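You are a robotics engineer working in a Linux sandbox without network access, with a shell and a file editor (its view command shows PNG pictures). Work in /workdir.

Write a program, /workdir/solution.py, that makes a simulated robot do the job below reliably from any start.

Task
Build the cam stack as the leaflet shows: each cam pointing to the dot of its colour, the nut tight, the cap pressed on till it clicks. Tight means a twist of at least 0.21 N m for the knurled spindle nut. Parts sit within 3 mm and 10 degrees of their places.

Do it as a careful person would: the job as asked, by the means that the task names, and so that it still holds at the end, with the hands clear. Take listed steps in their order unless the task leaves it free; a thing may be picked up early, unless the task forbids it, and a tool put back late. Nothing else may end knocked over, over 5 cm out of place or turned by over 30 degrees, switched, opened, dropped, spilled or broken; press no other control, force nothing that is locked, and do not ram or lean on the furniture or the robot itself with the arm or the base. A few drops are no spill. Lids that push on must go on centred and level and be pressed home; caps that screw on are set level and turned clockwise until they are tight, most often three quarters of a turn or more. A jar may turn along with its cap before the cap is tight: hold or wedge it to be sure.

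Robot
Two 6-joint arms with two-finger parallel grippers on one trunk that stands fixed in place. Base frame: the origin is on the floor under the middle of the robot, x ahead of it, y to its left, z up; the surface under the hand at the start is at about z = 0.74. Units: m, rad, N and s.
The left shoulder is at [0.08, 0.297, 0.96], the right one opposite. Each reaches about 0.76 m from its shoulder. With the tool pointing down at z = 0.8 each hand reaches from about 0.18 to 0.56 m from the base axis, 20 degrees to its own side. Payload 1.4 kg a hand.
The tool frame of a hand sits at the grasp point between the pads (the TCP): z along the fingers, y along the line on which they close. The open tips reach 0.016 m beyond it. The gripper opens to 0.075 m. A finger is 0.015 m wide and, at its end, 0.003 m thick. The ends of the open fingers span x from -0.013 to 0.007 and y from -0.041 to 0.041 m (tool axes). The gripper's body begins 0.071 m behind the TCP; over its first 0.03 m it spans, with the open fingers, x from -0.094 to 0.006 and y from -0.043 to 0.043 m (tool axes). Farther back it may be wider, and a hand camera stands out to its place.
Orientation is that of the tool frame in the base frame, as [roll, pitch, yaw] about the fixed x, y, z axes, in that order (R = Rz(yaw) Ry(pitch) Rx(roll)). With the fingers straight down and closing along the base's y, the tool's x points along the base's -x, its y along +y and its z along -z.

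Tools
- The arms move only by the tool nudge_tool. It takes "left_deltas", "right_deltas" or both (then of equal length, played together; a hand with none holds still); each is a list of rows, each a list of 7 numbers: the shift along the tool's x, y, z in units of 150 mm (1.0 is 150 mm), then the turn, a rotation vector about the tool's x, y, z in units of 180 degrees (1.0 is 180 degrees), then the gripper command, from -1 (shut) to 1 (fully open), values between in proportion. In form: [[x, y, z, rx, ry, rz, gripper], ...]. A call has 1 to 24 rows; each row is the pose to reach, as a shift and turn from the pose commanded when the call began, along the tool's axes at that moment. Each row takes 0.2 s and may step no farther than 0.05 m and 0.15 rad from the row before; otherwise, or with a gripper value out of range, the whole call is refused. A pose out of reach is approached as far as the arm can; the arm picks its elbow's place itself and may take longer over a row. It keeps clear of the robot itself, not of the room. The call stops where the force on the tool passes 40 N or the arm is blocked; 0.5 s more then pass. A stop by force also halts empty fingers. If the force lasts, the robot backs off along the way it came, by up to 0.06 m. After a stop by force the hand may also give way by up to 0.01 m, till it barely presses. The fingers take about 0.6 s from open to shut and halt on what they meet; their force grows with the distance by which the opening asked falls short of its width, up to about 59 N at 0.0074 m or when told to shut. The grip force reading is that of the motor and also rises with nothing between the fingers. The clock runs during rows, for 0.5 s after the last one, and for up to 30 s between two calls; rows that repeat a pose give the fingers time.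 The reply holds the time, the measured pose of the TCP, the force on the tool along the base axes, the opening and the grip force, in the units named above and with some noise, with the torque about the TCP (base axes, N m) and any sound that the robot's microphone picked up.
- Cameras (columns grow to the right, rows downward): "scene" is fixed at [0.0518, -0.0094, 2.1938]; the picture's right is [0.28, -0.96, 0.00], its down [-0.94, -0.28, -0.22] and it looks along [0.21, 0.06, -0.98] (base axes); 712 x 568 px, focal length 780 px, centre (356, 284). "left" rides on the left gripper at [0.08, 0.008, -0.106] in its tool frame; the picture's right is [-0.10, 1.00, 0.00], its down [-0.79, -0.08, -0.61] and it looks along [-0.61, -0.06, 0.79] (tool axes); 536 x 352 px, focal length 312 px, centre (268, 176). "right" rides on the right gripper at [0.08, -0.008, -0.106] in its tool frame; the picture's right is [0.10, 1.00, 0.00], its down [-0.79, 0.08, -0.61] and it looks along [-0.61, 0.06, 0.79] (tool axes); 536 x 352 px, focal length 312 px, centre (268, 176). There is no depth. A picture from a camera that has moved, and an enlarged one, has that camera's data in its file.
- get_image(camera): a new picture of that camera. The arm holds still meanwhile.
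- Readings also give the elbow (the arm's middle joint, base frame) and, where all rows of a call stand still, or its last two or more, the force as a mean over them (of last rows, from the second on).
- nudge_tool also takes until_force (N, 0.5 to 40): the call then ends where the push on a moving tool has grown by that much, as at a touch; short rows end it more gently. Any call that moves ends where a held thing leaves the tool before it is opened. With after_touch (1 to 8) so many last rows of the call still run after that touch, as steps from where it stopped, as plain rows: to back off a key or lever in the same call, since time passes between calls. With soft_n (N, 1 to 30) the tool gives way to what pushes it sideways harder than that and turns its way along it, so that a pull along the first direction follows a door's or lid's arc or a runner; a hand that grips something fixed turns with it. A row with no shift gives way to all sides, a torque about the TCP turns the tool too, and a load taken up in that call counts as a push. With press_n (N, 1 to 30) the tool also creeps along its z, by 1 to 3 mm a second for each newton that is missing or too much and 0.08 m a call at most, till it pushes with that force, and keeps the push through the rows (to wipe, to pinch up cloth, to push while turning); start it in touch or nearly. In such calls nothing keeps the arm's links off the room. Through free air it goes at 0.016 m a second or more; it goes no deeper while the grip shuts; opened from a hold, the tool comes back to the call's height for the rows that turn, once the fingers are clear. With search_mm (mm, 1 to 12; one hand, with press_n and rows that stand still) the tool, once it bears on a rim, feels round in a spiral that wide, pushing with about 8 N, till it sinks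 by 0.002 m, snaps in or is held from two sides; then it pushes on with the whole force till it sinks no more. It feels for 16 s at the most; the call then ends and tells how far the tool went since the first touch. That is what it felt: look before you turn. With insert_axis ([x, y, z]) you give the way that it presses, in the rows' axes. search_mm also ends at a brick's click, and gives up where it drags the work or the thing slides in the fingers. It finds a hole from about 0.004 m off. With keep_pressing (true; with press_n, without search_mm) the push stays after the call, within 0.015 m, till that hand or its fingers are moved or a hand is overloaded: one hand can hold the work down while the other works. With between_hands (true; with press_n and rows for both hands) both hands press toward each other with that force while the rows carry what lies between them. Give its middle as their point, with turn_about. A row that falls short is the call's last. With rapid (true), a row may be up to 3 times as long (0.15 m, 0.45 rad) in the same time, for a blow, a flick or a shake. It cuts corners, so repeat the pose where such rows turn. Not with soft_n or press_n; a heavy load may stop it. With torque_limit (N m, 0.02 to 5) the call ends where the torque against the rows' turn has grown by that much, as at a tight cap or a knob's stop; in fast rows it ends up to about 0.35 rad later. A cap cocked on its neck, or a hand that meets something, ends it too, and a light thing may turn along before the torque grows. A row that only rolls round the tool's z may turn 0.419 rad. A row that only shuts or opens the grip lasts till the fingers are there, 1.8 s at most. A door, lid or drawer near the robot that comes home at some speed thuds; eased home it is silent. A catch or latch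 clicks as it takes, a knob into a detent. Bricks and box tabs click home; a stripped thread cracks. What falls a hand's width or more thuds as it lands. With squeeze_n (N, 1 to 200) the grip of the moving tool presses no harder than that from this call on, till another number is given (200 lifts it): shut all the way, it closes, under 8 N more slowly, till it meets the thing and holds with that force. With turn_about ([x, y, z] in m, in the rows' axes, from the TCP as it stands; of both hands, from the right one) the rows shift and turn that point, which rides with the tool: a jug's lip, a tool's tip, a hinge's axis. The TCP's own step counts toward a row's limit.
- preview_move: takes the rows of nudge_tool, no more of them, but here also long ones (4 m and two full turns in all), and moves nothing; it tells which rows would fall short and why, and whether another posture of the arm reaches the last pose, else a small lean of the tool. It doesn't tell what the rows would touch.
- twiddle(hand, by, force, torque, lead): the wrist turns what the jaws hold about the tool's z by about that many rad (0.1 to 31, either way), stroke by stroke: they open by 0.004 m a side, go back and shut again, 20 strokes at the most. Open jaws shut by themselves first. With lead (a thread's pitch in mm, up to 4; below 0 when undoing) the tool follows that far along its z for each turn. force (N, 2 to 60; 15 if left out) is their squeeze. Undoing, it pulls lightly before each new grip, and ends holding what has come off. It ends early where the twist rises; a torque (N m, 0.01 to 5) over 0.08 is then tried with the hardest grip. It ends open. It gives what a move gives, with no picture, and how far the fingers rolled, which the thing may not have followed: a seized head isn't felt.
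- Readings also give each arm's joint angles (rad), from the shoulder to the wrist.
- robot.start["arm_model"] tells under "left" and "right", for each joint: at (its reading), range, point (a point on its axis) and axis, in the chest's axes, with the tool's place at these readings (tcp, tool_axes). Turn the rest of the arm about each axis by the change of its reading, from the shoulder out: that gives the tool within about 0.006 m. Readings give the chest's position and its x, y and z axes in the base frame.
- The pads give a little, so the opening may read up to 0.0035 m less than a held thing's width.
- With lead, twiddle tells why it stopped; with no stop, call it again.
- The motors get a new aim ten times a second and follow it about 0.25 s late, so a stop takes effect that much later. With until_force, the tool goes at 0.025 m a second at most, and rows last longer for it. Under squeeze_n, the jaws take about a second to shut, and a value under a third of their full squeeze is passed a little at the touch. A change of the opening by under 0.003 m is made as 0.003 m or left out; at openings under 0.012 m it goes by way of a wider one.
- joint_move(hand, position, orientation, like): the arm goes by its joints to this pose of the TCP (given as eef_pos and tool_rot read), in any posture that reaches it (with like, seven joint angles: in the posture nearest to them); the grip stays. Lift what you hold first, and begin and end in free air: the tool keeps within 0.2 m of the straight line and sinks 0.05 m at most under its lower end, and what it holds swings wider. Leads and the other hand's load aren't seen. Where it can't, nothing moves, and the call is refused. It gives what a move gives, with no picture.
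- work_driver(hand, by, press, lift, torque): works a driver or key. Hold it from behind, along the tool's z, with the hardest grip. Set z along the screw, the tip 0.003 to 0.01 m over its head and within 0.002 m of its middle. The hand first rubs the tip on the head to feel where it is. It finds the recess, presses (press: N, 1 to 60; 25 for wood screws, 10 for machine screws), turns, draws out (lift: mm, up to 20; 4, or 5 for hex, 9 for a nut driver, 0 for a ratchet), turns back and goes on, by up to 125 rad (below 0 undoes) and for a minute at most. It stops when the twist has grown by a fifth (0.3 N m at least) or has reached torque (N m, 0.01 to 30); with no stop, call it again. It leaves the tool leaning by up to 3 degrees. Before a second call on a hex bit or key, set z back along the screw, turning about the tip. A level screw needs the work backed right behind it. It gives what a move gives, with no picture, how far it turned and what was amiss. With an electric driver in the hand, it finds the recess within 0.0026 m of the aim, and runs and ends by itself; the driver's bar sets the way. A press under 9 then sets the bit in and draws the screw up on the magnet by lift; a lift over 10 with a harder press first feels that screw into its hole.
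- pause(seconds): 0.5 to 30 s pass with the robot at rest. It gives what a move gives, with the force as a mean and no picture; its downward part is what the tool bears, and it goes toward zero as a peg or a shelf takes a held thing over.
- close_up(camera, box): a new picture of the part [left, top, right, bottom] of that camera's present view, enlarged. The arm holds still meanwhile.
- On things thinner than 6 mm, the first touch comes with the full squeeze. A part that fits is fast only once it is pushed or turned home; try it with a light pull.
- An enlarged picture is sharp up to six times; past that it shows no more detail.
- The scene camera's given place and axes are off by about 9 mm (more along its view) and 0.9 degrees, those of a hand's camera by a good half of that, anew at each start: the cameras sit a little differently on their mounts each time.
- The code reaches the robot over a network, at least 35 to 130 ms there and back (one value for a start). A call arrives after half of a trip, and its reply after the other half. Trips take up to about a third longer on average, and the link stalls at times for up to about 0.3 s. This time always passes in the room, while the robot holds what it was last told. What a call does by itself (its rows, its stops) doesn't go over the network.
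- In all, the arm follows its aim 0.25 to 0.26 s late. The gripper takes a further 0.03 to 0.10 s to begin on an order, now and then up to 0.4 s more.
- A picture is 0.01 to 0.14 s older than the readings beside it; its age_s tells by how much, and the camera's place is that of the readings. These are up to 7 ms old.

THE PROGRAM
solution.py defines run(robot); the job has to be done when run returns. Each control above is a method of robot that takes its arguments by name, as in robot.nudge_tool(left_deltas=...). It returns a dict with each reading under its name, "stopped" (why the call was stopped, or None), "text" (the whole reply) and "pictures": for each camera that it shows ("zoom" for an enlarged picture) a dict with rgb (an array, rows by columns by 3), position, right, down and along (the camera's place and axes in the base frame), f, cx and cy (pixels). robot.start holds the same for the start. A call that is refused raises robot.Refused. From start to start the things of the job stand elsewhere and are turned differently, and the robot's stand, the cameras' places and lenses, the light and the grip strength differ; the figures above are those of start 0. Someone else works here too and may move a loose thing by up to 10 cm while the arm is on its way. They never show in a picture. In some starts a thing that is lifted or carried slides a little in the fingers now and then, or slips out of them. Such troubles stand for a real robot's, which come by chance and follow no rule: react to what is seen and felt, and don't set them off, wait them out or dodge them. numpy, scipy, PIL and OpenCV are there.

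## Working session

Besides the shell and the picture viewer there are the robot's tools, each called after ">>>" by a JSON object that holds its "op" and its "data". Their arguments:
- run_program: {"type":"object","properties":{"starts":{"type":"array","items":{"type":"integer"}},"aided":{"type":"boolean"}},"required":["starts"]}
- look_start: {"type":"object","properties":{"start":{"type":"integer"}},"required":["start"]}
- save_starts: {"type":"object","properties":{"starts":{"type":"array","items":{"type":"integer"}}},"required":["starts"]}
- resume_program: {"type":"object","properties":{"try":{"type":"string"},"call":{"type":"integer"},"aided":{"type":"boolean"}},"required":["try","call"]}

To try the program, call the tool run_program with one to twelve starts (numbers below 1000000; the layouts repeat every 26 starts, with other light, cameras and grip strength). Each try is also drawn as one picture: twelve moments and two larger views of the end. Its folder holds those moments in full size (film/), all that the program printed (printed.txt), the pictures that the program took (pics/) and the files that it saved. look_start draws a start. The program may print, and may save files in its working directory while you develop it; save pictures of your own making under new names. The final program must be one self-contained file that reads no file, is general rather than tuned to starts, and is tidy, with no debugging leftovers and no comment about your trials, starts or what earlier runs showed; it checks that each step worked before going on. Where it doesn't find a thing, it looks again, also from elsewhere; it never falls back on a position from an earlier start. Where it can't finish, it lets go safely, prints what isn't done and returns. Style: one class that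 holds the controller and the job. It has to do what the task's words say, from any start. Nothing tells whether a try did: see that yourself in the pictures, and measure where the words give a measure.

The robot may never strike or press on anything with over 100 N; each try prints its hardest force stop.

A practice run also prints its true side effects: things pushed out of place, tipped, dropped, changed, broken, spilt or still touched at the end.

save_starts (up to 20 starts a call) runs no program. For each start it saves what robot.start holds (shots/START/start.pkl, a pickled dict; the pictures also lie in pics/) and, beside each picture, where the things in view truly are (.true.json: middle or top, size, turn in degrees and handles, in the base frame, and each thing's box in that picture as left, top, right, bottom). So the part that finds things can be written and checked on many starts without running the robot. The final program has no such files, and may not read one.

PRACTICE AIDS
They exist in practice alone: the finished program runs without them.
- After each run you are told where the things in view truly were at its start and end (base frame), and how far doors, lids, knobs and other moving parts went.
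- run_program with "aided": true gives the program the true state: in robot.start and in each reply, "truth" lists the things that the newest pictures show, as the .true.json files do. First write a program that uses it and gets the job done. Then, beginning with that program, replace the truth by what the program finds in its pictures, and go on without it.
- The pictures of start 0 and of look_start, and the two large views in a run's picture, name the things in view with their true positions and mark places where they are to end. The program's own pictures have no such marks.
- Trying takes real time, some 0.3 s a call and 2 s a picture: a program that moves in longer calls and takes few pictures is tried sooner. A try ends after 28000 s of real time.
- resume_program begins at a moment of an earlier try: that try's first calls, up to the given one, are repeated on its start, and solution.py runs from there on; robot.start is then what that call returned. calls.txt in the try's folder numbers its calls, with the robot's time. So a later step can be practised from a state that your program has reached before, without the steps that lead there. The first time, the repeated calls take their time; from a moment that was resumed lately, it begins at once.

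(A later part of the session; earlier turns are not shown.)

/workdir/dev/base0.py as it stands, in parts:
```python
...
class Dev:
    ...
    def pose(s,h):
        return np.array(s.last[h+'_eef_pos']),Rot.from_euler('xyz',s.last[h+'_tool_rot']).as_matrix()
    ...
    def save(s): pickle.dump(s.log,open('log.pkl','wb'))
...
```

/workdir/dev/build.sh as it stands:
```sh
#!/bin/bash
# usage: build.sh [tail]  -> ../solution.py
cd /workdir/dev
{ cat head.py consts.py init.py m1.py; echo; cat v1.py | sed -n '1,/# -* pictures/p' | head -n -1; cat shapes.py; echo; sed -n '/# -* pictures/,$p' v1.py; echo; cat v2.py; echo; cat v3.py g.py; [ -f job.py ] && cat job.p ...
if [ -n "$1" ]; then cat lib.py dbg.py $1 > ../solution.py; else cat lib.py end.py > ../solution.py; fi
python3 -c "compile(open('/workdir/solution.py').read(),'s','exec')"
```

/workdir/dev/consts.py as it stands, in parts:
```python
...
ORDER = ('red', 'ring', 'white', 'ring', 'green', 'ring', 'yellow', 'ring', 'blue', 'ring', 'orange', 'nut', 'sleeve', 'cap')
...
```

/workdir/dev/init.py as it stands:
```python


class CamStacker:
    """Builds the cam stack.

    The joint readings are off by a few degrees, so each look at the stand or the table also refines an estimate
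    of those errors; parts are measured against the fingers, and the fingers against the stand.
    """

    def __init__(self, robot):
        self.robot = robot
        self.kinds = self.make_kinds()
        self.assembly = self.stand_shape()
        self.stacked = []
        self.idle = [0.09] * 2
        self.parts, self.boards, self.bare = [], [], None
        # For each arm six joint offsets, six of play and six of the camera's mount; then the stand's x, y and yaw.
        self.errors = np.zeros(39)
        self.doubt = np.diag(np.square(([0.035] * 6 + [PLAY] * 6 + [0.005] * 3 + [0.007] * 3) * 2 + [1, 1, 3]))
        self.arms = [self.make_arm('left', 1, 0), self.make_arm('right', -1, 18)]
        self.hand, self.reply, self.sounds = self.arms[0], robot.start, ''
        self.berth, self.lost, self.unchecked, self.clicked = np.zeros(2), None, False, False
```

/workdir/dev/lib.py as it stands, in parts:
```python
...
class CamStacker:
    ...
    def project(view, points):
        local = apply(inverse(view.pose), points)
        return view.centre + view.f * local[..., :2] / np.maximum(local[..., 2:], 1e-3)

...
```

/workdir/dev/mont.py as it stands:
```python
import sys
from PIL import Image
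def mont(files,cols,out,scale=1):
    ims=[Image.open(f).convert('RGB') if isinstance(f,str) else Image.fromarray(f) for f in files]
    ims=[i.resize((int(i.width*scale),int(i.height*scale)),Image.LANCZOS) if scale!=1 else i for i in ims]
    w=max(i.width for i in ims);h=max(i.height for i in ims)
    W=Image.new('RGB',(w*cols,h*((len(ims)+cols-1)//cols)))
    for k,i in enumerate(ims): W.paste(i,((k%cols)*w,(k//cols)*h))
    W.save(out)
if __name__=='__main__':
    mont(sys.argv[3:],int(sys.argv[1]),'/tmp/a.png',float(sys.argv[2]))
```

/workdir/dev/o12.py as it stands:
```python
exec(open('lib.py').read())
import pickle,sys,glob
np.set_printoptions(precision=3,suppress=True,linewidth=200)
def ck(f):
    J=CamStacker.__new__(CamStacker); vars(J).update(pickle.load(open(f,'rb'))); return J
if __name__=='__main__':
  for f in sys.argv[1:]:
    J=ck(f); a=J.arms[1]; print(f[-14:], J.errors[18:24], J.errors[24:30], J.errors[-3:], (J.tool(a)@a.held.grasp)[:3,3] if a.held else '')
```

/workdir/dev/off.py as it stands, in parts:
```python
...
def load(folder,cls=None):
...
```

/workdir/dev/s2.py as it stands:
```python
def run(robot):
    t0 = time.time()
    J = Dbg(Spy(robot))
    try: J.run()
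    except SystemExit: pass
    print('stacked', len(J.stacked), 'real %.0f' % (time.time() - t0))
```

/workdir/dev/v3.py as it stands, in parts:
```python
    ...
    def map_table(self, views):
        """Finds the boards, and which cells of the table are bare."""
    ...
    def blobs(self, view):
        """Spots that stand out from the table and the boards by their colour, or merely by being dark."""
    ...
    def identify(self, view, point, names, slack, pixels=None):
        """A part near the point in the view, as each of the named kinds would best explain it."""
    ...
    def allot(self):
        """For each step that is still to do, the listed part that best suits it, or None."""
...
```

```bash
cd /workdir/dev; cat > o14.py <<'E'
from off import *
from PIL import Image
rows=[]
for folder in sys.argv[1:]:
    J,views,things,d=load(folder)
    J.map_table(views)
    tr=[t for t in things if 'spindle cap' in t['name']][0]; print(folder[-11:],tr['centre'],tr['tilt'])
    ims=[]
    for k,v in enumerate(views):
        px=J.project(v,np.array(tr['centre'])+[-0.009,0,0])
        if (px>0).all() and (px<v.size).all() and v.free[int(px[1]),int(px[0])]:
            sp=[s for s in J.blobs(v) if np.linalg.norm((s.point-tr['centre'])[:2])<0.04]
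            out=[]
            for s in sp:
                p=J.identify(v,s.point,['cap'],0.013,s.pixels); out.append('%s size %.3f merit %.2f score %.2f'%(s.dark,s.size,p.merit,p.found.score))
            print('  ',k,px.round(),out)
            ims.append(np.asarray(Image.fromarray(v.rgb).crop((px[0]-60,px[1]-60,px[0]+60,px[1]+60)).resize((260,260))))
    ims=(ims+[np.zeros((260,260,3),np.uint8)]*6)[:6]
    rows.append(np.hstack(ims))
Image.fromarray(((np.vstack(rows)/255)**.6*255).astype(np.uint8)).save('/tmp/a.png')
E
./build.sh s2.py; python3 o14.py ../runs/040_start{11,1,12,9}
```

```text
040_start11 [0.465, -0.302, 0.769] 0
   5 [ 22. 212.] ['True size 0.041 merit 0.39 score 0.46']
   9 [377. 143.] ['True size 0.032 merit 0.47 score 0.54']
   10 [363.  53.] ['True size 0.035 merit 0.68 score 0.83']
   14 [30. 87.] ['False size 0.018 merit 0.25 score 0.31', 'True size 0.040 merit 0.42 score 0.52']
   15 [ 52. 166.] ['True size 0.037 merit 0.39 score 0.58']
/040_start1 [0.522, -0.499, 0.751] 0
   5 [ 52. 240.] ['True size 0.036 merit 0.55 score 0.68']
   8 [263. 301.] ['True size 0.029 merit 0.63 score 0.75', 'True size 0.048 merit 0.19 score 0.48']
   9 [242. 213.] ['True size 0.029 merit 0.60 score 0.80']
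   10 [211. 143.] ['True size 0.029 merit 0.64 score 0.73']
   11 [177.  52.] ['True size 0.031 merit 0.74 score 0.84']
040_start12 [0.482, -0.321, 0.769] 0
   5 [ 59. 254.] ['False size 0.010 merit 0.38 score 0.48', 'True size 0.038 merit 0.37 score 0.44']
   10 [354. 105.] ['True size 0.034 merit 0.66 score 0.80', 'True size 0.026 merit 0.02 score 0.68']
   11 [334.  28.] ['False size 0.019 merit 0.45 score 0.81', 'True size 0.023 merit 0.03 score 0.59']
   13 [82. 28.] []
   14 [ 26. 108.] ['False size 0.010 merit 0.39 score 0.56', 'True size 0.041 merit 0.36 score 0.54', 'True size 0.034 merit 0.02 score 0.70']
   15 [ 39. 173.] ['True size 0.038 merit 0.39 score 0.59', 'True size 0.031 merit 0.03 score 0.66']
/040_start9 [0.362, -0.433, 0.769] 0
   6 [ 14. 253.] ['True size 0.034 merit 0.51 score 0.71']
   8 [276. 183.] ['True size 0.030 merit 0.54 score 0.62']
   9 [251.  87.] ['True size 0.031 merit 0.60 score 0.69']
```

View /tmp/a.png

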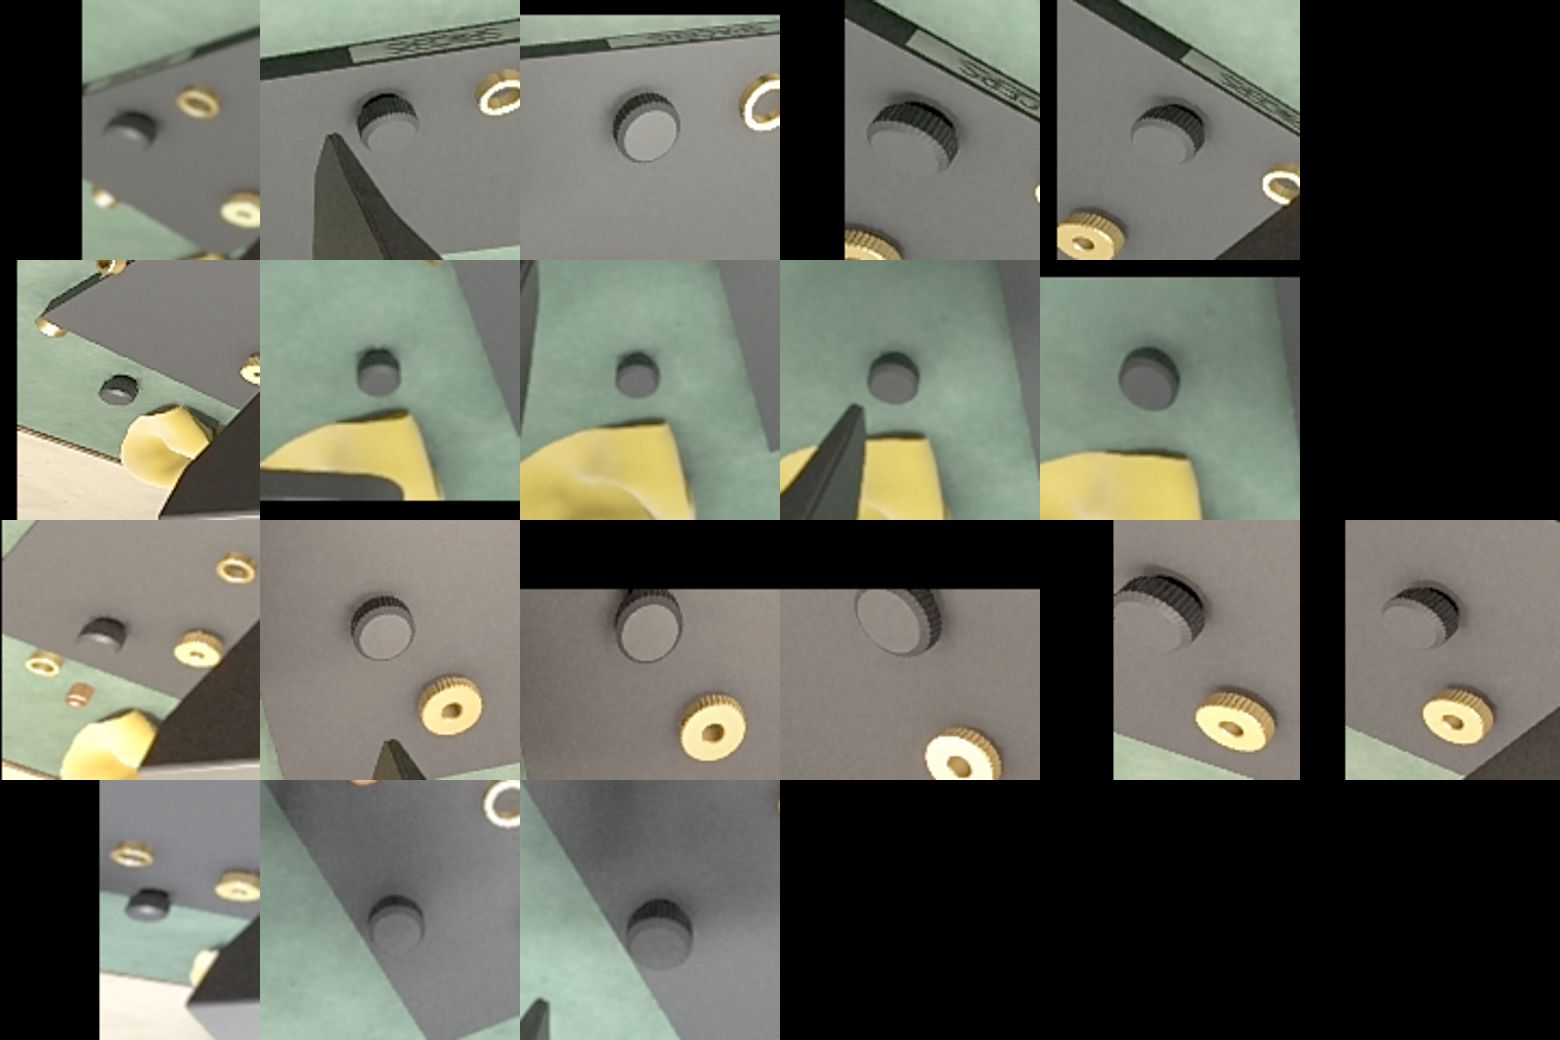

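```bash
cd /workdir/dev; cat > o15.py <<'E'
import pickle,glob,sys
from o12 import *
for d in sorted(glob.glob('../runs/040_start*')):
    f=sorted(glob.glob(d+'/ck_*'))[0]; J=ck(f); al=J.allot()
    print(d[-7:],' '.join('%s%s %.2f/%.2f'%(p.kind.name[:3],'' if any(p is a for a in al) else '?',p.merit,np.linalg.norm(p.tint)) for p in J.parts if p.kind.name!='cam' or not any(p is a for a in al)), 'MISSING' if any(a is None for a in al) else '')
E
python3 o15.py
```

```text
_start0 sle 0.75/0.74 rin 0.74/0.56 rin 0.73/0.42 rin 0.72/0.19 rin 0.71/0.60 rin 0.65/0.60 nut 0.62/0.71 cap 0.54/0.08 
_start1 rin 0.75/0.59 sle 0.74/0.65 cap 0.74/0.09 nut 0.69/0.69 rin 0.67/0.59 rin 0.66/0.60 rin 0.52/0.72 rin 0.52/0.70 
start10 rin 0.71/0.25 sle 0.70/0.65 rin 0.69/0.64 rin 0.67/0.38 nut 0.66/0.58 rin 0.63/0.52 rin 0.61/0.63 cap 0.42/0.09 
start11 sle 0.82/0.57 rin 0.80/0.12 rin 0.74/0.51 nut 0.72/0.68 cap 0.68/0.08 rin 0.66/0.64 rin 0.61/0.55 rin 0.59/0.37 sle? 0.45/0.60 sle? 0.45/0.56 nut? 0.32/0.15 sle? 0.31/0.18 
start12 sle 0.81/0.72 rin 0.80/0.13 rin 0.75/0.59 rin 0.72/0.60 nut 0.71/0.43 rin 0.71/0.57 rin 0.70/0.60 cap 0.37/0.07 
start18 rin 0.83/0.53 cap 0.82/0.08 sle 0.79/0.20 rin 0.77/0.16 rin 0.77/0.53 rin 0.76/0.46 nut 0.73/0.28 rin 0.51/0.67 
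_start2 sle 0.81/0.70 rin 0.80/0.18 rin 0.76/0.63 nut 0.74/0.70 rin 0.74/0.54 rin 0.71/0.53 rin 0.65/0.12 nut? 0.48/0.09 MISSING
_start3 rin 0.77/0.58 sle 0.75/0.72 rin 0.73/0.63 rin 0.72/0.57 nut 0.69/0.57 rin 0.69/0.22 rin 0.66/0.56 cap 0.61/0.08 
_start4 sle 0.79/0.67 rin 0.79/0.45 cap 0.77/0.09 rin 0.76/0.65 rin 0.75/0.34 rin 0.74/0.65 rin 0.69/0.59 nut 0.68/0.49 
_start5 sle 0.79/0.46 rin 0.77/0.62 rin 0.76/0.64 cap 0.73/0.09 rin 0.70/0.39 rin 0.66/0.44 nut 0.66/0.69 rin 0.63/0.56 
_start8 sle 0.82/0.64 rin 0.81/0.25 rin 0.74/0.51 rin 0.73/0.21 nut 0.73/0.59 rin 0.71/0.17 rin 0.59/0.31 cap 0.58/0.10 
_start9 rin 0.79/0.44 rin 0.76/0.66 sle 0.75/0.69 rin 0.72/0.60 rin 0.69/0.65 nut 0.64/0.17 cap 0.60/0.09 rin 0.33/0.53 nut? 0.31/0.29 MISSING
```

```bash
cd /workdir/dev; cat > o16.py <<'E'
from o12 import *
last=None
for f in sorted(glob.glob('../runs/%s/ck_*'%sys.argv[1])):
    J=ck(f); al=J.allot()
    s=' '.join('%s%s %.2f/%.2f@%s'%(p.kind.name[:3],'' if any(p is a for a in al) else '?',p.merit,np.linalg.norm(p.tint),np.rint(p.pose[:2,3]*1e3).astype(int)) for p in J.parts if p.kind.name=='cap' or not any(p is a for a in al))+' missing %s'%[n for n,a in zip(ORDER[len(J.stacked):],al) if a is None and not (J.hand.held or J.unchecked)]
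    if s!=last and not (J.hand.held or J.unchecked): print(f[-16:],s); last=s
E
python3 o16.py 040_start11 | cut -c1-330; python3 o16.py 040_start9 | cut -c1-300|head -5; grep -E "^ (8[5-9].|9[0-2].) " ../runs/040_start11/log.txt | cut -c1-120 | head -20
```

```text
11/ck_0048_0.pkl cap 0.68/0.08@[ 452 -305] sle? 0.45/0.60@[ 500 -422] sle? 0.45/0.56@[ 631 -189] nut? 0.32/0.15@[ 288 -360] sle? 0.31/0.18@[ 285 -413] missing []
11/ck_0284_6.pkl cap 0.68/0.08@[ 452 -305] nut? 0.32/0.15@[ 288 -360] sle? 0.31/0.18@[ 285 -413] missing []
1/ck_0498_8r.pkl nut? 0.53/0.07@[ 452 -306] cam? 0.37/0.18@[ 286 -268] rin? 0.34/0.17@[ 295 -138] cam? 0.33/0.16@[288 -93] missing ['cap']
/ck_1295_13r.pkl nut? 0.44/0.07@[ 454 -304] cam? 0.32/0.16@[ 293 -258] cam? 0.32/0.17@[ 292 -347] cam? 0.30/0.16@[ 287 -111] missing ['cap']
/ck_1739_13r.pkl rin? 0.47/0.08@[ 458 -302] sle? 0.32/0.19@[ 303 -171] missing ['cap']
/ck_2139_13r.pkl rin? 0.32/0.15@[306 217] cap 0.55/0.06@[ 441 -302] rin? 0.40/0.16@[ 285 -244] missing []
t9/ck_0048_0.pkl cap 0.60/0.09@[ 366 -434] nut? 0.31/0.29@[278 303] missing ['green']
t9/ck_0505_5.pkl cap 0.52/0.11@[ 361 -435] missing []
 854    learn right stand 0.72/1.00 [0.7 -0.4 -0.2|-0.1 -0.1 -0.3] 
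 855 ON SPINDLE sleeve 0.73 [-0.0 -0.2 -0.3|-0.3 0.1 0.0]
 855 DONE sleeve t 1496
 855 neg not on spindle cap 0.08 [-0.1 0.0 0.1|0.0 -0.1 0.0]
 875    learn left stand 0.68/1.00 [0.3 -0.4 -0.7|0.1 -0.1 0.4] 
 877    learn left stand 0.63/0.95 [-0.1 -0.3 0.3|0.0 -0.1 -0.1] 
 879    learn left stand 0.65/0.98 [0.6 0.7 -0.7|-0.0 0.1 0.2] 
 899    learn right stand 0.71/1.00 [0.2 1.9 -0.2|0.0 -0.2 -0.3] 
 901    learn right stand 0.71/0.98 [1.2 -0.1 -0.5|0.3 -0.1 -0.1] 
 903    learn right stand 0.70/0.98 [1.0 2.0 2.2|0.2 -0.2 0.4] 
 923    learn left stand 0.44/1.00 [0.7 -2.9 -3.0|-2.2 -2.0 0.3] REJECTED
 923    learn left stand 0.44/1.00 [0.0 0.0 -3.0|-2.2 -2.0 -0.0] REJECTED
 923    track FAILED
 926    learn left stand 0.64/0.95 [-0.5 -0.7 0.2|0.0 -0.1 -0.2] 
 928    learn left stand 0.65/0.98 [0.3 0.4 -0.7|-0.0 0.1 0.1] 
```

```bash
cd /workdir/runs; grep -H -B1 -E "held thing left|slipped out" 03[5-9]_start*/log.txt 040_start*/log.txt | cut -c1-170 | head -30; echo; grep -H -B3 "picked False" 036*/log.txt 040*/log.txt | grep -E "pick |picked|refit" | sed 's/.log.txt//' | cut -c1-130 | head -70
```

```text
040_start18/log.txt- 134    learn left table 0.78/1.00 [0.0 0.0 10.8|0.0 0.0 0.0] 
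040_start18/log.txt:  STOPPED 140 stopped in row 6 (left hand): the held thing left the tool; the commanded pose is now the measured one
040_start18/log.txt- 140  picked True width 0.0 [ 3.3  0.  14.7]
040_start18/log.txt: 140 SETBACK RuntimeError('the white slipped out') measure_held < deliver < advance < advance
--
040_start2/log.txt- 309  place ring right slant 7 [ 8.1 -0.  11.9]
040_start2/log.txt:  STOPPED 310 stopped in row 15 (right hand): the held thing left the tool; the commanded pose is now the measured one

036_start0- 181  pick cam left cost 5.3 tilt 1 [355.4 223.  744.7]
036_start0- 183    refit cam 0.12 [1.4 -0.5 -1.3|0.6 5.7 -1.2]
036_start0: 184  picked False width 47.9 
040_start0- 658  pick cap right cost 0.8 tilt 12 span 30 elbow 2.09 [ 377.1 -315.2  751.3]
040_start0- 660    refit cap 0.35 [-0.2 0.6 -1.2|2.3 0.8 -1.3]
040_start0: 661  picked False width 41.7 
040_start1- 127  pick cam left cost 3.6 tilt 7 span 36 elbow 1.34 [452.6  96.8 744.8]
040_start1- 129    refit cam 0.58 [-1.3 -1.1 -0.8|-1.1 0.0 0.5]
040_start1: 138  picked False width 47.4 
040_start1- 142    refit cam 0.56 [-1.9 -1.9 -0.5|-0.7 0.3 -0.3]
040_start1: 151  picked False width 48.1 
040_start1- 676  pick cap right cost 0.7 tilt 20 span 30 elbow 1.39 [ 507.6 -507.9  753.1]
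040_start1- 678    refit cap 0.33 [2.7 0.3 -2.2|1.1 -9.1 0.8]
040_start1: 679  picked False width 42.0 
040_start11- 372  pick cam left cost 5.2 tilt 34 span 9 elbow 1.28 [611.9 482.3 758.4]
040_start11- 374    refit cam 0.27 [0.3 1.5 0.4|2.8 1.0 1.9]
040_start11: 375  picked False width 20.9 
040_start11- 611  pick cam left cost 1.8 tilt -2 span 36 elbow 1.45 [483.2 246.7 745.1]
040_start11- 613    refit cam 0.82 [-0.6 -0.9 -0.7|1.7 -0.8 -0.1]
040_start11: 622  picked False width 48.4 
040_start12- 220  pick ring right cost 1.7 tilt 9 span 24 elbow 1.91 [ 404.7 -395.3  762.6]
040_start12- 222    refit ring 0.88 [-0.9 -2.7 -0.3|0.0 0.7 4.7]
040_start12: 230  picked False width 35.9 
040_start12- 232  pick ring right cost 2.3 tilt 10 span 24 elbow 1.81 [ 407.5 -404.   745.3]
040_start12- 234    refit ring 0.25 [-0.2 4.1 5.1|5.8 -1.4 -0.1]
040_start12: 235  picked False width 35.9 
040_start12- 237  pick ring right cost 6.4 tilt 4 span 24 elbow 1.73 [ 406.6 -401.4  746.2]
040_start12- 239    refit ring 0.31 [0.1 2.9 5.6|2.4 6.0 -0.8]
040_start12: 240  picked False width 35.9 
040_start9- 582  pick ring right cost 7.7 tilt 6 span 9 elbow 2.70 [ 241.9 -344.9  752.2]
040_start9- 584    refit ring 0.68 [-0.4 0.9 -0.6|-1.0 3.7 -2.6]
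040_start9: 585  picked False width 20.5 
```

```bash
cd /workdir/runs; awk '($1>=122 && $1<=165) || /^  (STOPPED|REACH|TEXT) 1[2-6]/' 040_start1/log.txt | cut -c1-170; echo; awk '($1>=128 && $1<=160)' 040_start18/log.txt | cut -c1-150; echo;  awk '($1>=216 && $1<=250)' 040_start12/log.txt | cut -c1-150; sed -n '613,623p' 040_start11/calls.txt | tr '\n' ' '
```

```text
 122    learn right stand 0.78/0.95 [-0.4 -0.5 0.2|-0.0 0.0 0.1] 
 123 ON SPINDLE ring 0.79 [0.0 -0.4 0.2|-0.2 0.0 0.0]
 123 DONE ring t 206
 123 neg not on spindle white 0.15 [-0.1 0.1 4.3|-0.1 0.0 -1.8]
 126   identify cam 0.56 ring 0.28 sleeve 0.36 nut 0.30 cap 0.23 [ 2.2 -3.2 -1.9] tilt 1
 126    learn left table 0.57/1.00 [0.0 0.0 -0.2|0.0 0.0 0.0] 
 127  pick cam left cost 3.6 tilt 7 span 36 elbow 1.34 [452.6  96.8 744.8]
 129    refit cam 0.58 [-1.3 -1.1 -0.8|-1.1 0.0 0.5]
 129    learn left table 0.58/1.00 [0.0 0.0 -0.5|0.0 0.0 0.0] 
 138  picked False width 47.4 
 139   identify cam 0.52 ring 0.23 sleeve 0.32 nut 0.27 cap 0.15 [1.4 0.8 0.3] tilt 1
 139    learn left table 0.53/1.00 [0.0 0.0 -0.2|0.0 0.0 0.0] 
 140  pick cam left cost 2.5 tilt 7 span 36 elbow 1.35 [452.7  96.4 744.8]
 142    refit cam 0.56 [-1.9 -1.9 -0.5|-0.7 0.3 -0.3]
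 142    learn left table 0.56/1.00 [0.0 0.0 -0.2|0.0 0.0 0.0] 
 151   ASTRAY 6 [-0.1  4.4  5.3 -7.9 -1.6 -0.5] ['time: 261.3', "left joints allow a turn about the tool's z of: [1.571, -2.443]"]
 151  picked False width 48.1 
 152   identify cam 0.51 ring 0.26 sleeve 0.34 nut 0.28 cap 0.15 [2.  1.8 0.1] tilt 1
 152    learn left table 0.53/1.00 [0.0 0.0 -0.1|0.0 0.0 0.0] 
 153   ASTRAY 4 [ 0.1  3.1  4.  -7.  -1.7 -1.4] ['time: 266.2', "left joints allow a turn about the tool's z of: [1.571, -2.443]"]
 153  pick cam left cost 2.7 tilt 8 span 36 elbow 1.36 [452.9  96.4 744.6]
 155    refit cam 0.58 [-1.5 -1.9 -0.4|-0.1 0.3 -0.3]
 155    learn left table 0.58/1.00 [0.0 0.0 -0.3|0.0 0.0 0.0] 
 163  picked True width 34.2 [ 6.4  0.  12.7]
 164    refit cam 0.69 [-0.6 0.8 0.1|-0.0 -0.1 0.4]
 164  place white left slant 10 [ 7.4 -0.  12.5]

 128 ON SPINDLE ring 0.82 [0.0 0.2 -0.3|-0.1 -0.1 0.1]
 128 DONE ring t 225
 128 neg not on spindle white 0.11 [0.0 -0.1 0.7|0.3 0.4 0.8]
 131   identify cam 0.52 ring 0.25 sleeve 0.36 nut 0.24 cap 0.22 [ -4.4 -11.2 -19.2] tilt 0
 131    learn left table 0.70/1.00 [0.0 0.0 16.1|0.0 0.0 0.0] 
 132  pick cam left cost 1.9 tilt 12 span 36 elbow 1.51 [466.  172.1 744.8]
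 134    refit cam 0.78 [3.0 6.1 10.6|-0.1 -0.5 0.5]
 134    learn left table 0.78/1.00 [0.0 0.0 10.8|0.0 0.0 0.0] 
 140  picked True width 0.0 [ 3.3  0.  14.7]
 140 SETBACK RuntimeError('the white slipped out') measure_held < deliver < advance < advance
 145    learn left stand 0.80/0.84 [-1.2 -0.6 -2.8|0.1 0.4 0.0] 
 151   identify cam 0.73 ring 0.30 sleeve 0.40 nut 0.39 cap 0.25 [ 3.  -4.7 -2.5] tilt 1
 151    learn left table 0.78/1.00 [0.0 0.0 -3.1|0.0 0.0 0.0] 
 152  pick cam left cost 1.8 tilt 16 span 36 elbow 1.84 [429.6 139.7 744.6]
 154    refit cam 0.85 [0.6 1.9 -4.6|-0.0 0.2 0.0]
 154    learn left table 0.85/1.00 [0.0 0.0 -4.7|0.0 0.0 0.0] 
 159  picked True width 34.4 [ 3.3  0.  14.5]
 160    refit cam 0.71 [1.5 0.0 -2.2|0.3 -0.7 0.4]
 160  place white left slant 16 [ 2.4 -0.1 17.1]

 216 ON SPINDLE green 0.75 [0.2 -0.6 -1.4|0.2 0.1 -0.3]
 216 DONE green t 380
 216 neg not on spindle ring 0.17 [0.1 0.0 0.2|-0.1 0.1 0.0]
 219   identify cam 0.23 ring 0.71 sleeve 0.55 nut 0.27 cap 0.05 [ 4.   3.3 -0.8] tilt 1
 219    learn right table 0.72/1.00 [0.0 0.0 -2.3|0.0 0.0 0.0] 
 220  pick ring right cost 1.7 tilt 9 span 24 elbow 1.91 [ 404.7 -395.3  762.6]
 222    refit ring 0.88 [-0.9 -2.7 -0.3|0.0 0.7 4.7]
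 222    learn right table 0.88/1.00 [0.0 0.0 -0.3|0.0 0.0 0.0] 
 230  picked False width 35.9 
 231   identify cam 0.24 ring 0.43 sleeve 0.39 nut 0.37 cap 0.02 [3.3 7.8 0.7] tilt 4
 231    learn right table 0.46/1.00 [0.0 0.0 -6.3|0.0 0.0 0.0] 
 232  pick ring right cost 2.3 tilt 10 span 24 elbow 1.81 [ 407.5 -404.   745.3]
 234    refit ring 0.25 [-0.2 4.1 5.1|5.8 -1.4 -0.1]
 235  picked False width 35.9 
 236   identify cam 0.08 ring 0.42 sleeve 0.39 nut 0.11 cap 0.00 [-1.2  2.8  0.9] tilt 9
 236    learn right table 0.47/1.00 [0.0 0.0 -3.3|0.0 0.0 0.0] 
 237  pick ring right cost 6.4 tilt 4 span 24 elbow 1.73 [ 406.6 -401.4  746.2]
 239    refit ring 0.31 [0.1 2.9 5.6|2.4 6.0 -0.8]
 240  picked False width 35.9 
 241   identify cam 0.08 ring 0.39 sleeve 0.40 nut 0.37 cap 0.00 [2.  5.4 2.3] tilt 176
 247   identify cam 0.14 ring 0.77 sleeve 0.41 nut 0.26 cap 0.22 [ 0.   2.7 -0.2] tilt 1
 247    learn right table 0.79/1.00 [0.0 0.0 -1.6|0.0 0.0 0.0] 
 248  pick ring right cost 1.6 tilt 9 span 24 elbow 1.88 [ 406.7 -392.1  762.7]
 250    refit ring 0.83 [0.5 0.6 -0.4|-0.1 1.0 0.7]
 250    learn right table 0.83/1.00 [0.0 0.0 -0.3|0.0 0.0 0.0] 
613 1043.5 s close_up 614 1044.9 s nudge_tool 615 1046.3 s nudge_tool 616 1047.6 s nudge_tool 617 1049.2 s nudge_tool 618 1050.6 s nudge_tool 619 1052.1 s nudge_tool 620 1053.5 s nudge_tool 621 1055.1 s nudge_tool 622 1056.8 s nudge_tool 623 1056.9 s get_image 
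```

```bash
cd /workdir/runs; python3 ../dev/mont.py 4 0.75 040_start1/d0126_ident.jpg 040_start1/d0129_refit.jpg 040_start1/d0139_ident.jpg 040_start1/d0164_refit.jpg 040_start18/d0131_ident.jpg 040_start18/d0134_refit.jpg 040_start18/d0151_ident.jpg 040_start18/d0154_refit.jpg 040_start12/d0222_refit.jpg 040_start12/d0231_ident.jpg 040_start12/d0234_refit.jpg 040_start12/d0247_ident.jpg 040_start11/d0610_ident.jpg 040_start11/d0613_refit.jpg 040_start11/d0623_ident.jpg 040_start0/d0660_refit.jpg
```

```text
(no output)
```

View /tmp/a.png

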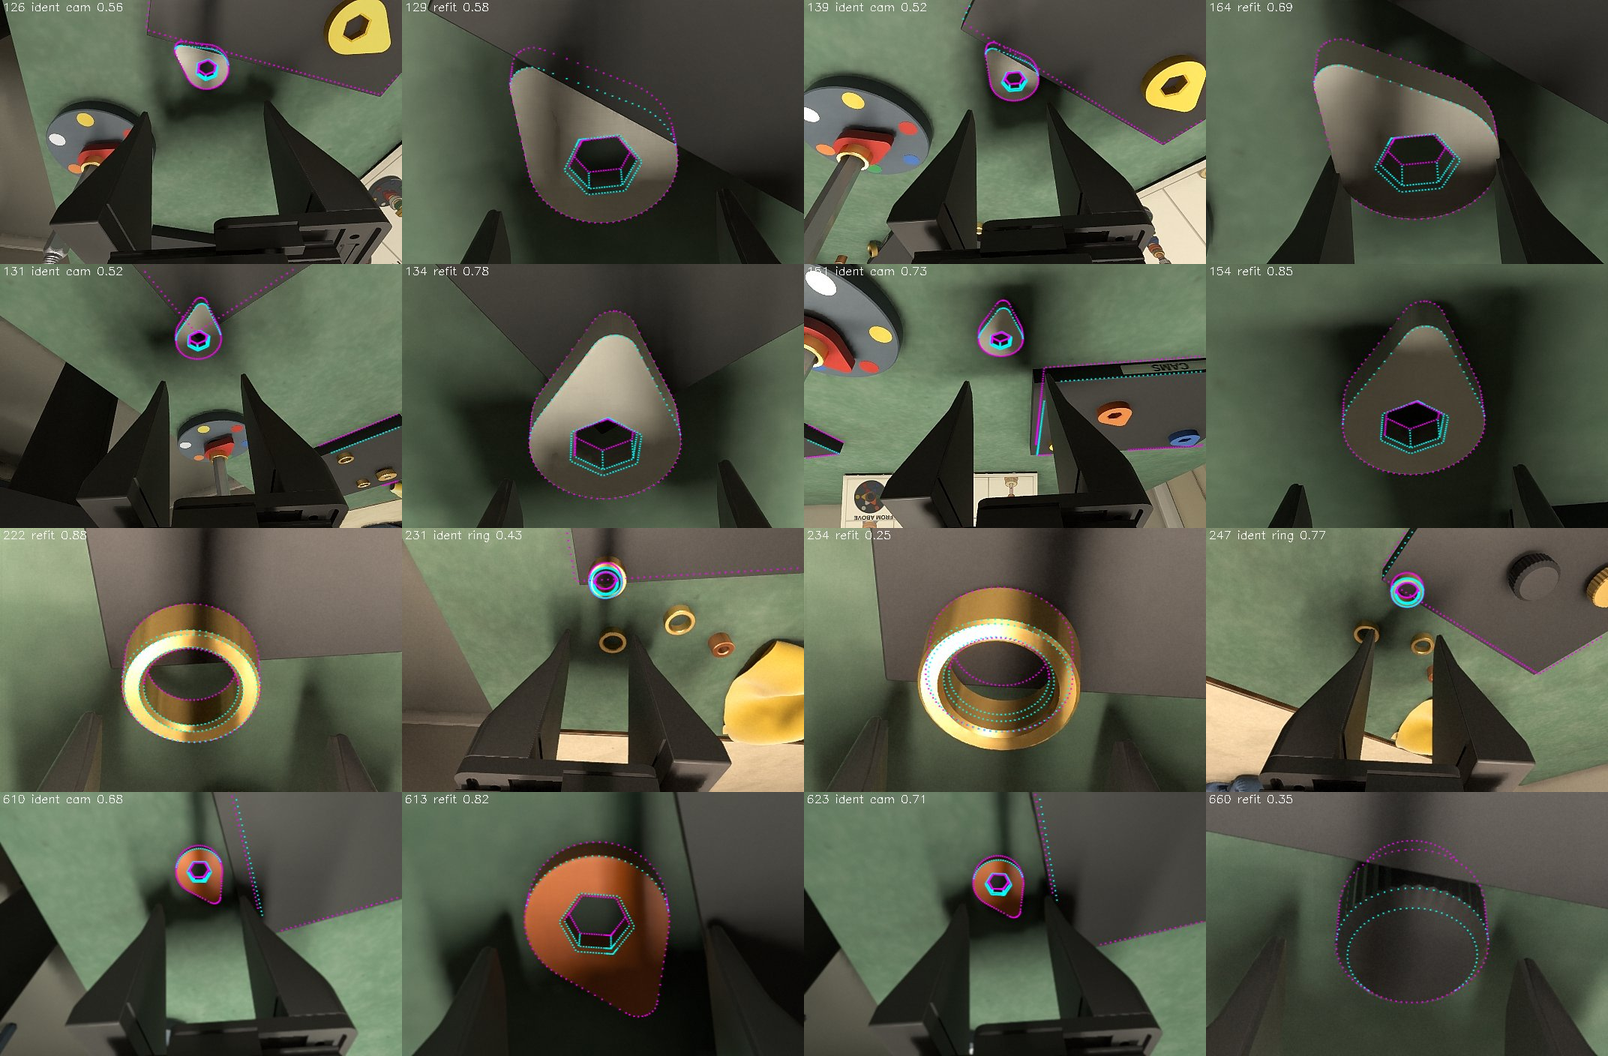

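```bash
cd /workdir/runs; grep -B2 -A3 "track FAILED" 040_start{8,12,9,0,1,3,5,18}/log.txt | sed 's/.log.txt//' | cut -c1-130 | head -50; python3 ../dev/mont.py 4 0.75 $(ls 040_start{8,12,9,0,1,3,5,18,11}/*trackfail* 2>/dev/null | head -12)
```

```text
040_start8- 350   slid to 131.0 [-0.1 -1.1 0.5|0.1 -0.3 0.0] F 3.1
040_start8- 351    refit cam 0.67 [0.1 -0.0 -0.1|0.1 -0.0 0.3]
040_start8: 351    track FAILED
040_start8- 351 SETBACK RuntimeError('the blue or the spindle is not where it should be') line_up < line_up < slip_over < place < 
040_start8- 355    learn left stand 0.74/0.97 [-0.9 -1.1 -0.1|-0.2 0.1 -0.1] 
040_start8- 356    refit cam 0.67 [-0.2 0.2 0.3|0.0 -0.1 0.1]
--
040_start8- 362   slid to 131.0 [-0.9 -1.2 1.4|-0.1 0.1 -0.2] F 2.1
040_start8- 363    refit cam 0.70 [-0.0 0.1 0.0|0.3 0.2 0.7]
040_start8: 363    track FAILED
040_start8- 363 SETBACK RuntimeError('the blue or the spindle is not where it should be') line_up < line_up < slip_over < place < 
040_start8- 367    learn left stand 0.74/0.97 [-1.3 -2.0 0.1|-0.2 0.1 -0.2] 
040_start8- 368    refit cam 0.64 [-0.0 0.0 0.0|0.0 -0.3 -0.1]
--
040_start12-  20    learn left stand 0.72/0.97 [502.6 -35.7 9.0|-3.7 0.1 17.3] 
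040_start12-  22    learn left stand 0.69/1.00 [1.0 -2.6 4.2|-1.0 -0.7 -0.1] 
040_start12:  24    track FAILED
040_start12-  26    learn left stand 0.71/0.99 [-0.2 5.9 -4.7|0.5 0.5 0.1] 
040_start12-  43    learn right fingers 0.93/1.00 [-0.8 -2.4 3.5|-0.1 0.0 -0.0] 
040_start12-  46    learn right stand 0.75/0.98 [18.4 11.2 13.3|3.8 -2.6 -1.4] 
--
040_start12- 451    learn right stand 0.76/0.89 [0.2 -4.0 0.8|-0.2 0.0 -0.1] 
040_start12- 452 ON SPINDLE nut 0.73 [-0.1 -0.5 9.1|-0.1 0.0 -0.2]
040_start12: 454    track FAILED
040_start12- 454 SETBACK RuntimeError('the stand has been moved') straddle < screw_nut < check_step < advance < advance
040_start12- 459    learn right stand 0.76/0.91 [0.2 -0.1 -0.2|0.3 -0.1 -0.0] 
040_start12- 461    learn right stand 0.76/0.92 [-0.8 1.8 0.7|0.2 -0.2 0.1] 
--
040_start9- 840   swivel -65 twist 0.09 push 0/0 [-4.7 2.8 -0.8|0.9 1.3 0.9]
040_start9-  REACH 841 right hand out of reach, approached as far as the arm can: row 1 (row 1: the arm can't take that pose from 
040_start9: 843    track FAILED
040_start9- 845    learn right stand 0.72/0.82 [-2.7 6.3 0.6|0.4 -0.0 -5.7] 
040_start9- 846 ON SPINDLE nut 0.76 [0.2 0.1 0.5|0.1 -0.1 0.2]
040_start9- 851   swivel 43 twist 0.12 push 0/1 [0.8 -0.2 2.0|0.0 0.6 1.1]
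```

View /tmp/a.png

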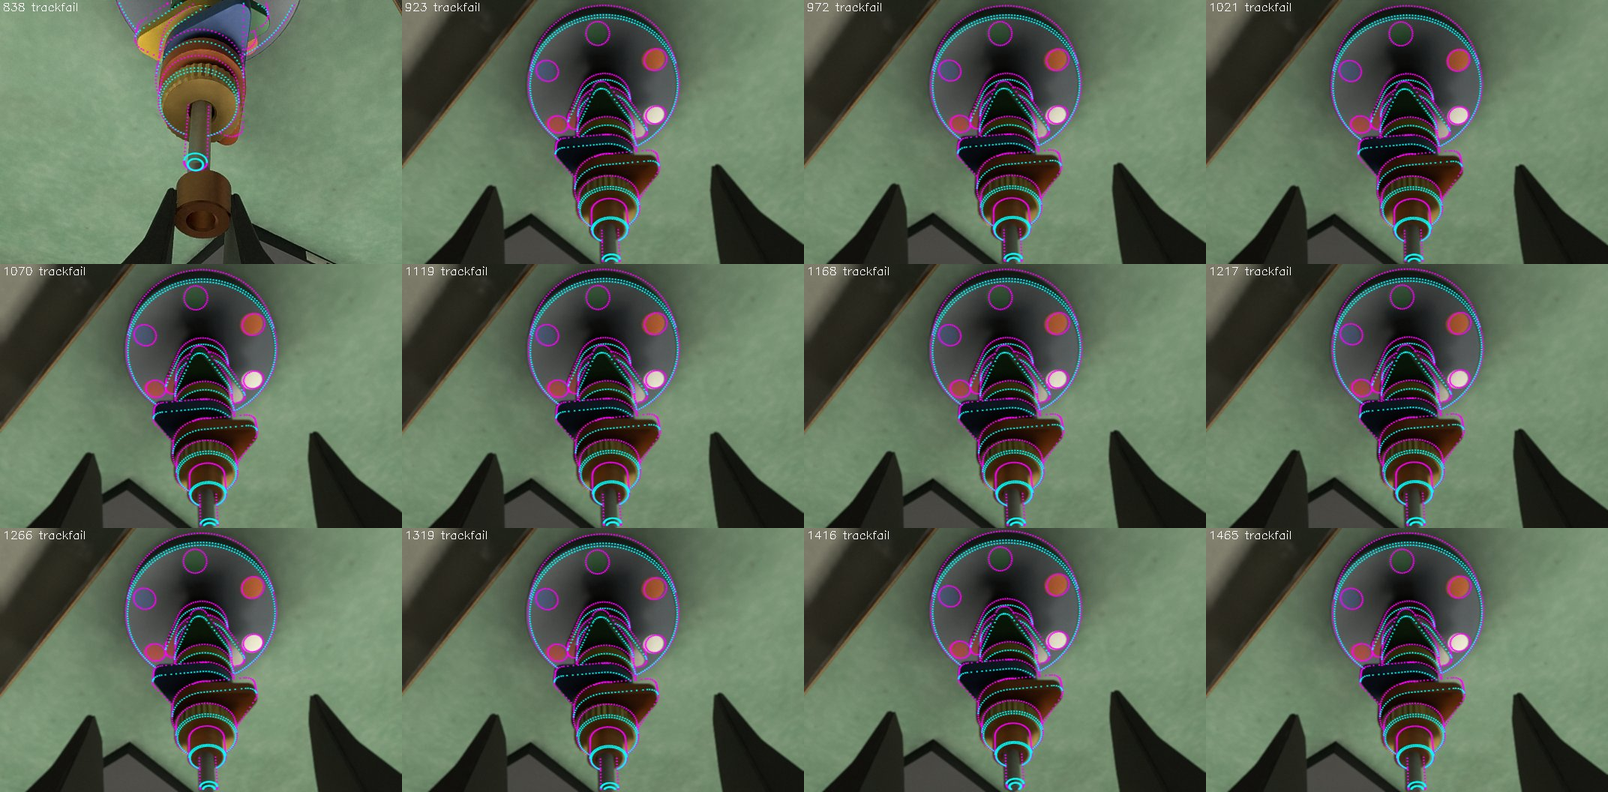

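```bash
cd /workdir/runs; python3 ../dev/mont.py 3 1 $(ls 040_start{8,12,9}/*trackfail*) 040_start8/d0374_stand.jpg 2>&1 | tail -1 ; awk '$1>=366 && $1<=385' 040_start8/log.txt | cut -c1-110; ls 040_start8/d037*; grep REACH 040_start9/log.txt
```

```text
 367    learn left stand 0.74/0.97 [-1.3 -2.0 0.1|-0.2 0.1 -0.2] 
 368    refit cam 0.64 [-0.0 0.0 0.0|0.0 -0.3 -0.1]
 368  place blue left slant 11 [ 0.8 -0.3 12.9]
 370    refit cam 0.72 [0.0 -0.1 -0.0|-0.4 0.1 -0.9]
 370    learn left stand 0.73/0.42 [2.9 1.8 -0.4|0.1 -0.0 0.3] 
 371   lined 2 [-0.9 0.3 0.7|0.5 1.1 -0.1]
 372   slid to 167.5 [-1.2 -1.3 -2.6|0.3 0.4 -0.2] F 0.9
 373   slid to 131.0 [1.2 -1.0 1.7|-0.3 -0.2 0.1] F 3.3
 374    refit cam 0.69 [-0.0 0.1 0.1|0.4 0.3 1.0]
 374    learn left stand 0.66/0.34 [-0.9 -0.0 0.9|0.0 0.0 0.1] 
 375   lined 2 [-0.4 0.4 -0.4|0.4 0.6 0.0]
 376   slid to 117.0 [0.1 -0.1 1.0|-0.1 0.1 0.1] F 1.6
 377   slid to 101.8 [0.3 -0.3 1.6|-0.3 -0.0 0.2] F 3.0
 382    learn left stand 0.79/1.00 [-1.0 -1.5 0.7|-0.2 -0.1 -0.3] 
 383 ON SPINDLE blue 0.83 [-0.2 -0.2 -1.0|-0.2 0.0 0.2]
 383 DONE blue t 646
 383 neg not on spindle ring 0.25 [-0.1 0.0 -0.8|-0.1 0.1 0.0]
040_start8/d0370_refit.jpg
040_start8/d0370_stand.jpg
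040_start8/d0374_refit.jpg
040_start8/d0374_stand.jpg
  REACH 841 right hand out of reach, approached as far as the arm can: row 1 (row 1: the arm can't take that pose from this posture; short by 0.0 m and 0.052 rad)
```

View /tmp/a.png

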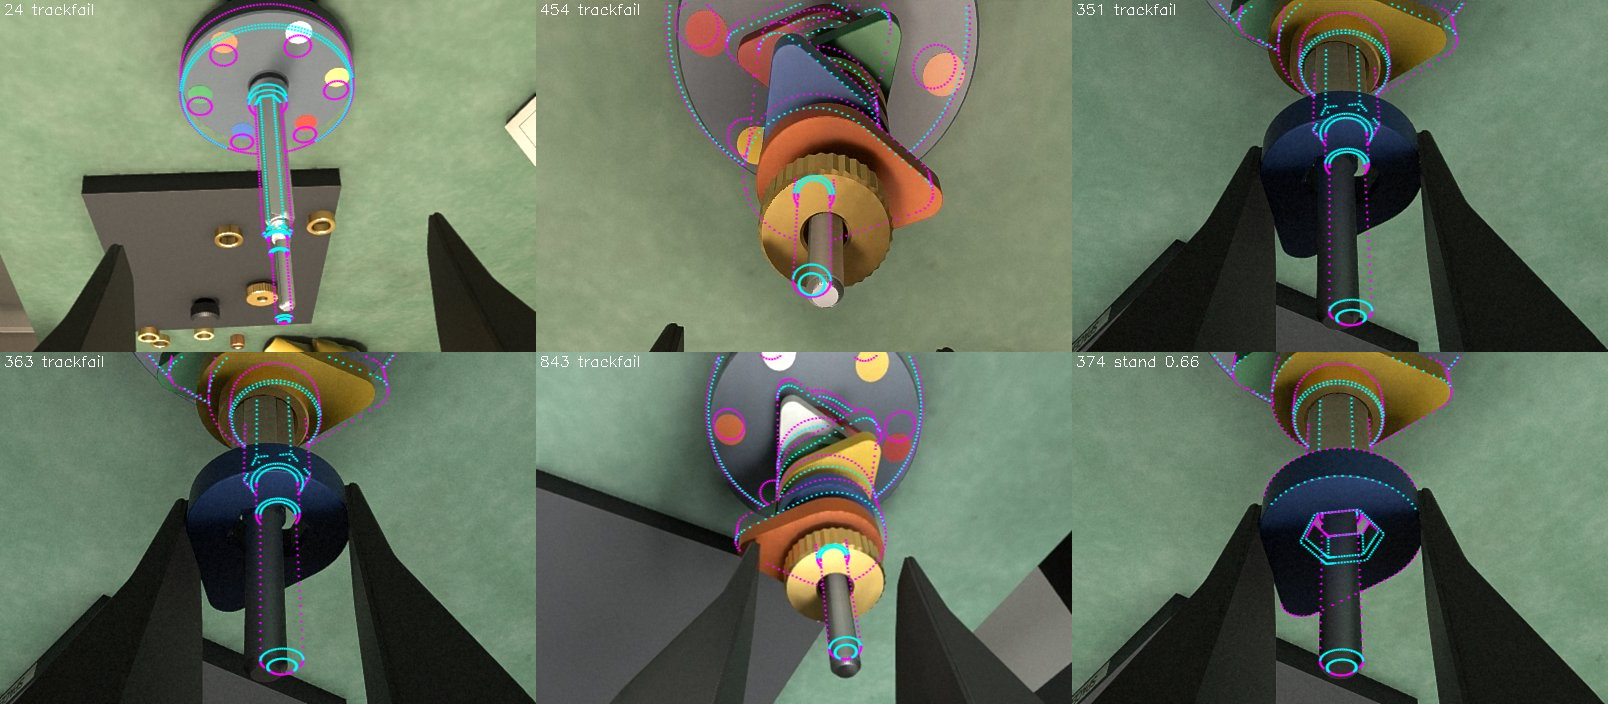

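```bash
cd /workdir/runs; ls 040_start11/pics | sed -n '1,8p;200,204p'; ls 040_start11/pics | wc -l; cat 040_start11/pics/$(ls 040_start11/pics | sed -n '201,205p' | grep -v true | grep json | head -1) | cut -c1-600; du -sh . ; df -h /workdir | tail -1
```

```text
000_left.json
000_left.png
000_right.json
000_right.png
000_scene.json
000_scene.png
004_left.json
004_left.png
1126_left.png
1128_left.json
1128_left.png
1130_left.json
1130_left.png
1786
{"position": [0.2721, 0.1884, 1.0551], "right": [0.6264, 0.7794, -0.0166], "down": [0.6228, -0.4874, 0.6121], "along": [0.4689, -0.3937, -0.7906], "f": 312.3, "cx": 268.0, "cy": 176.0, "age_s": 0.029}
9.1G	.
/dev/vda        252G   11G   71G  14% /
```

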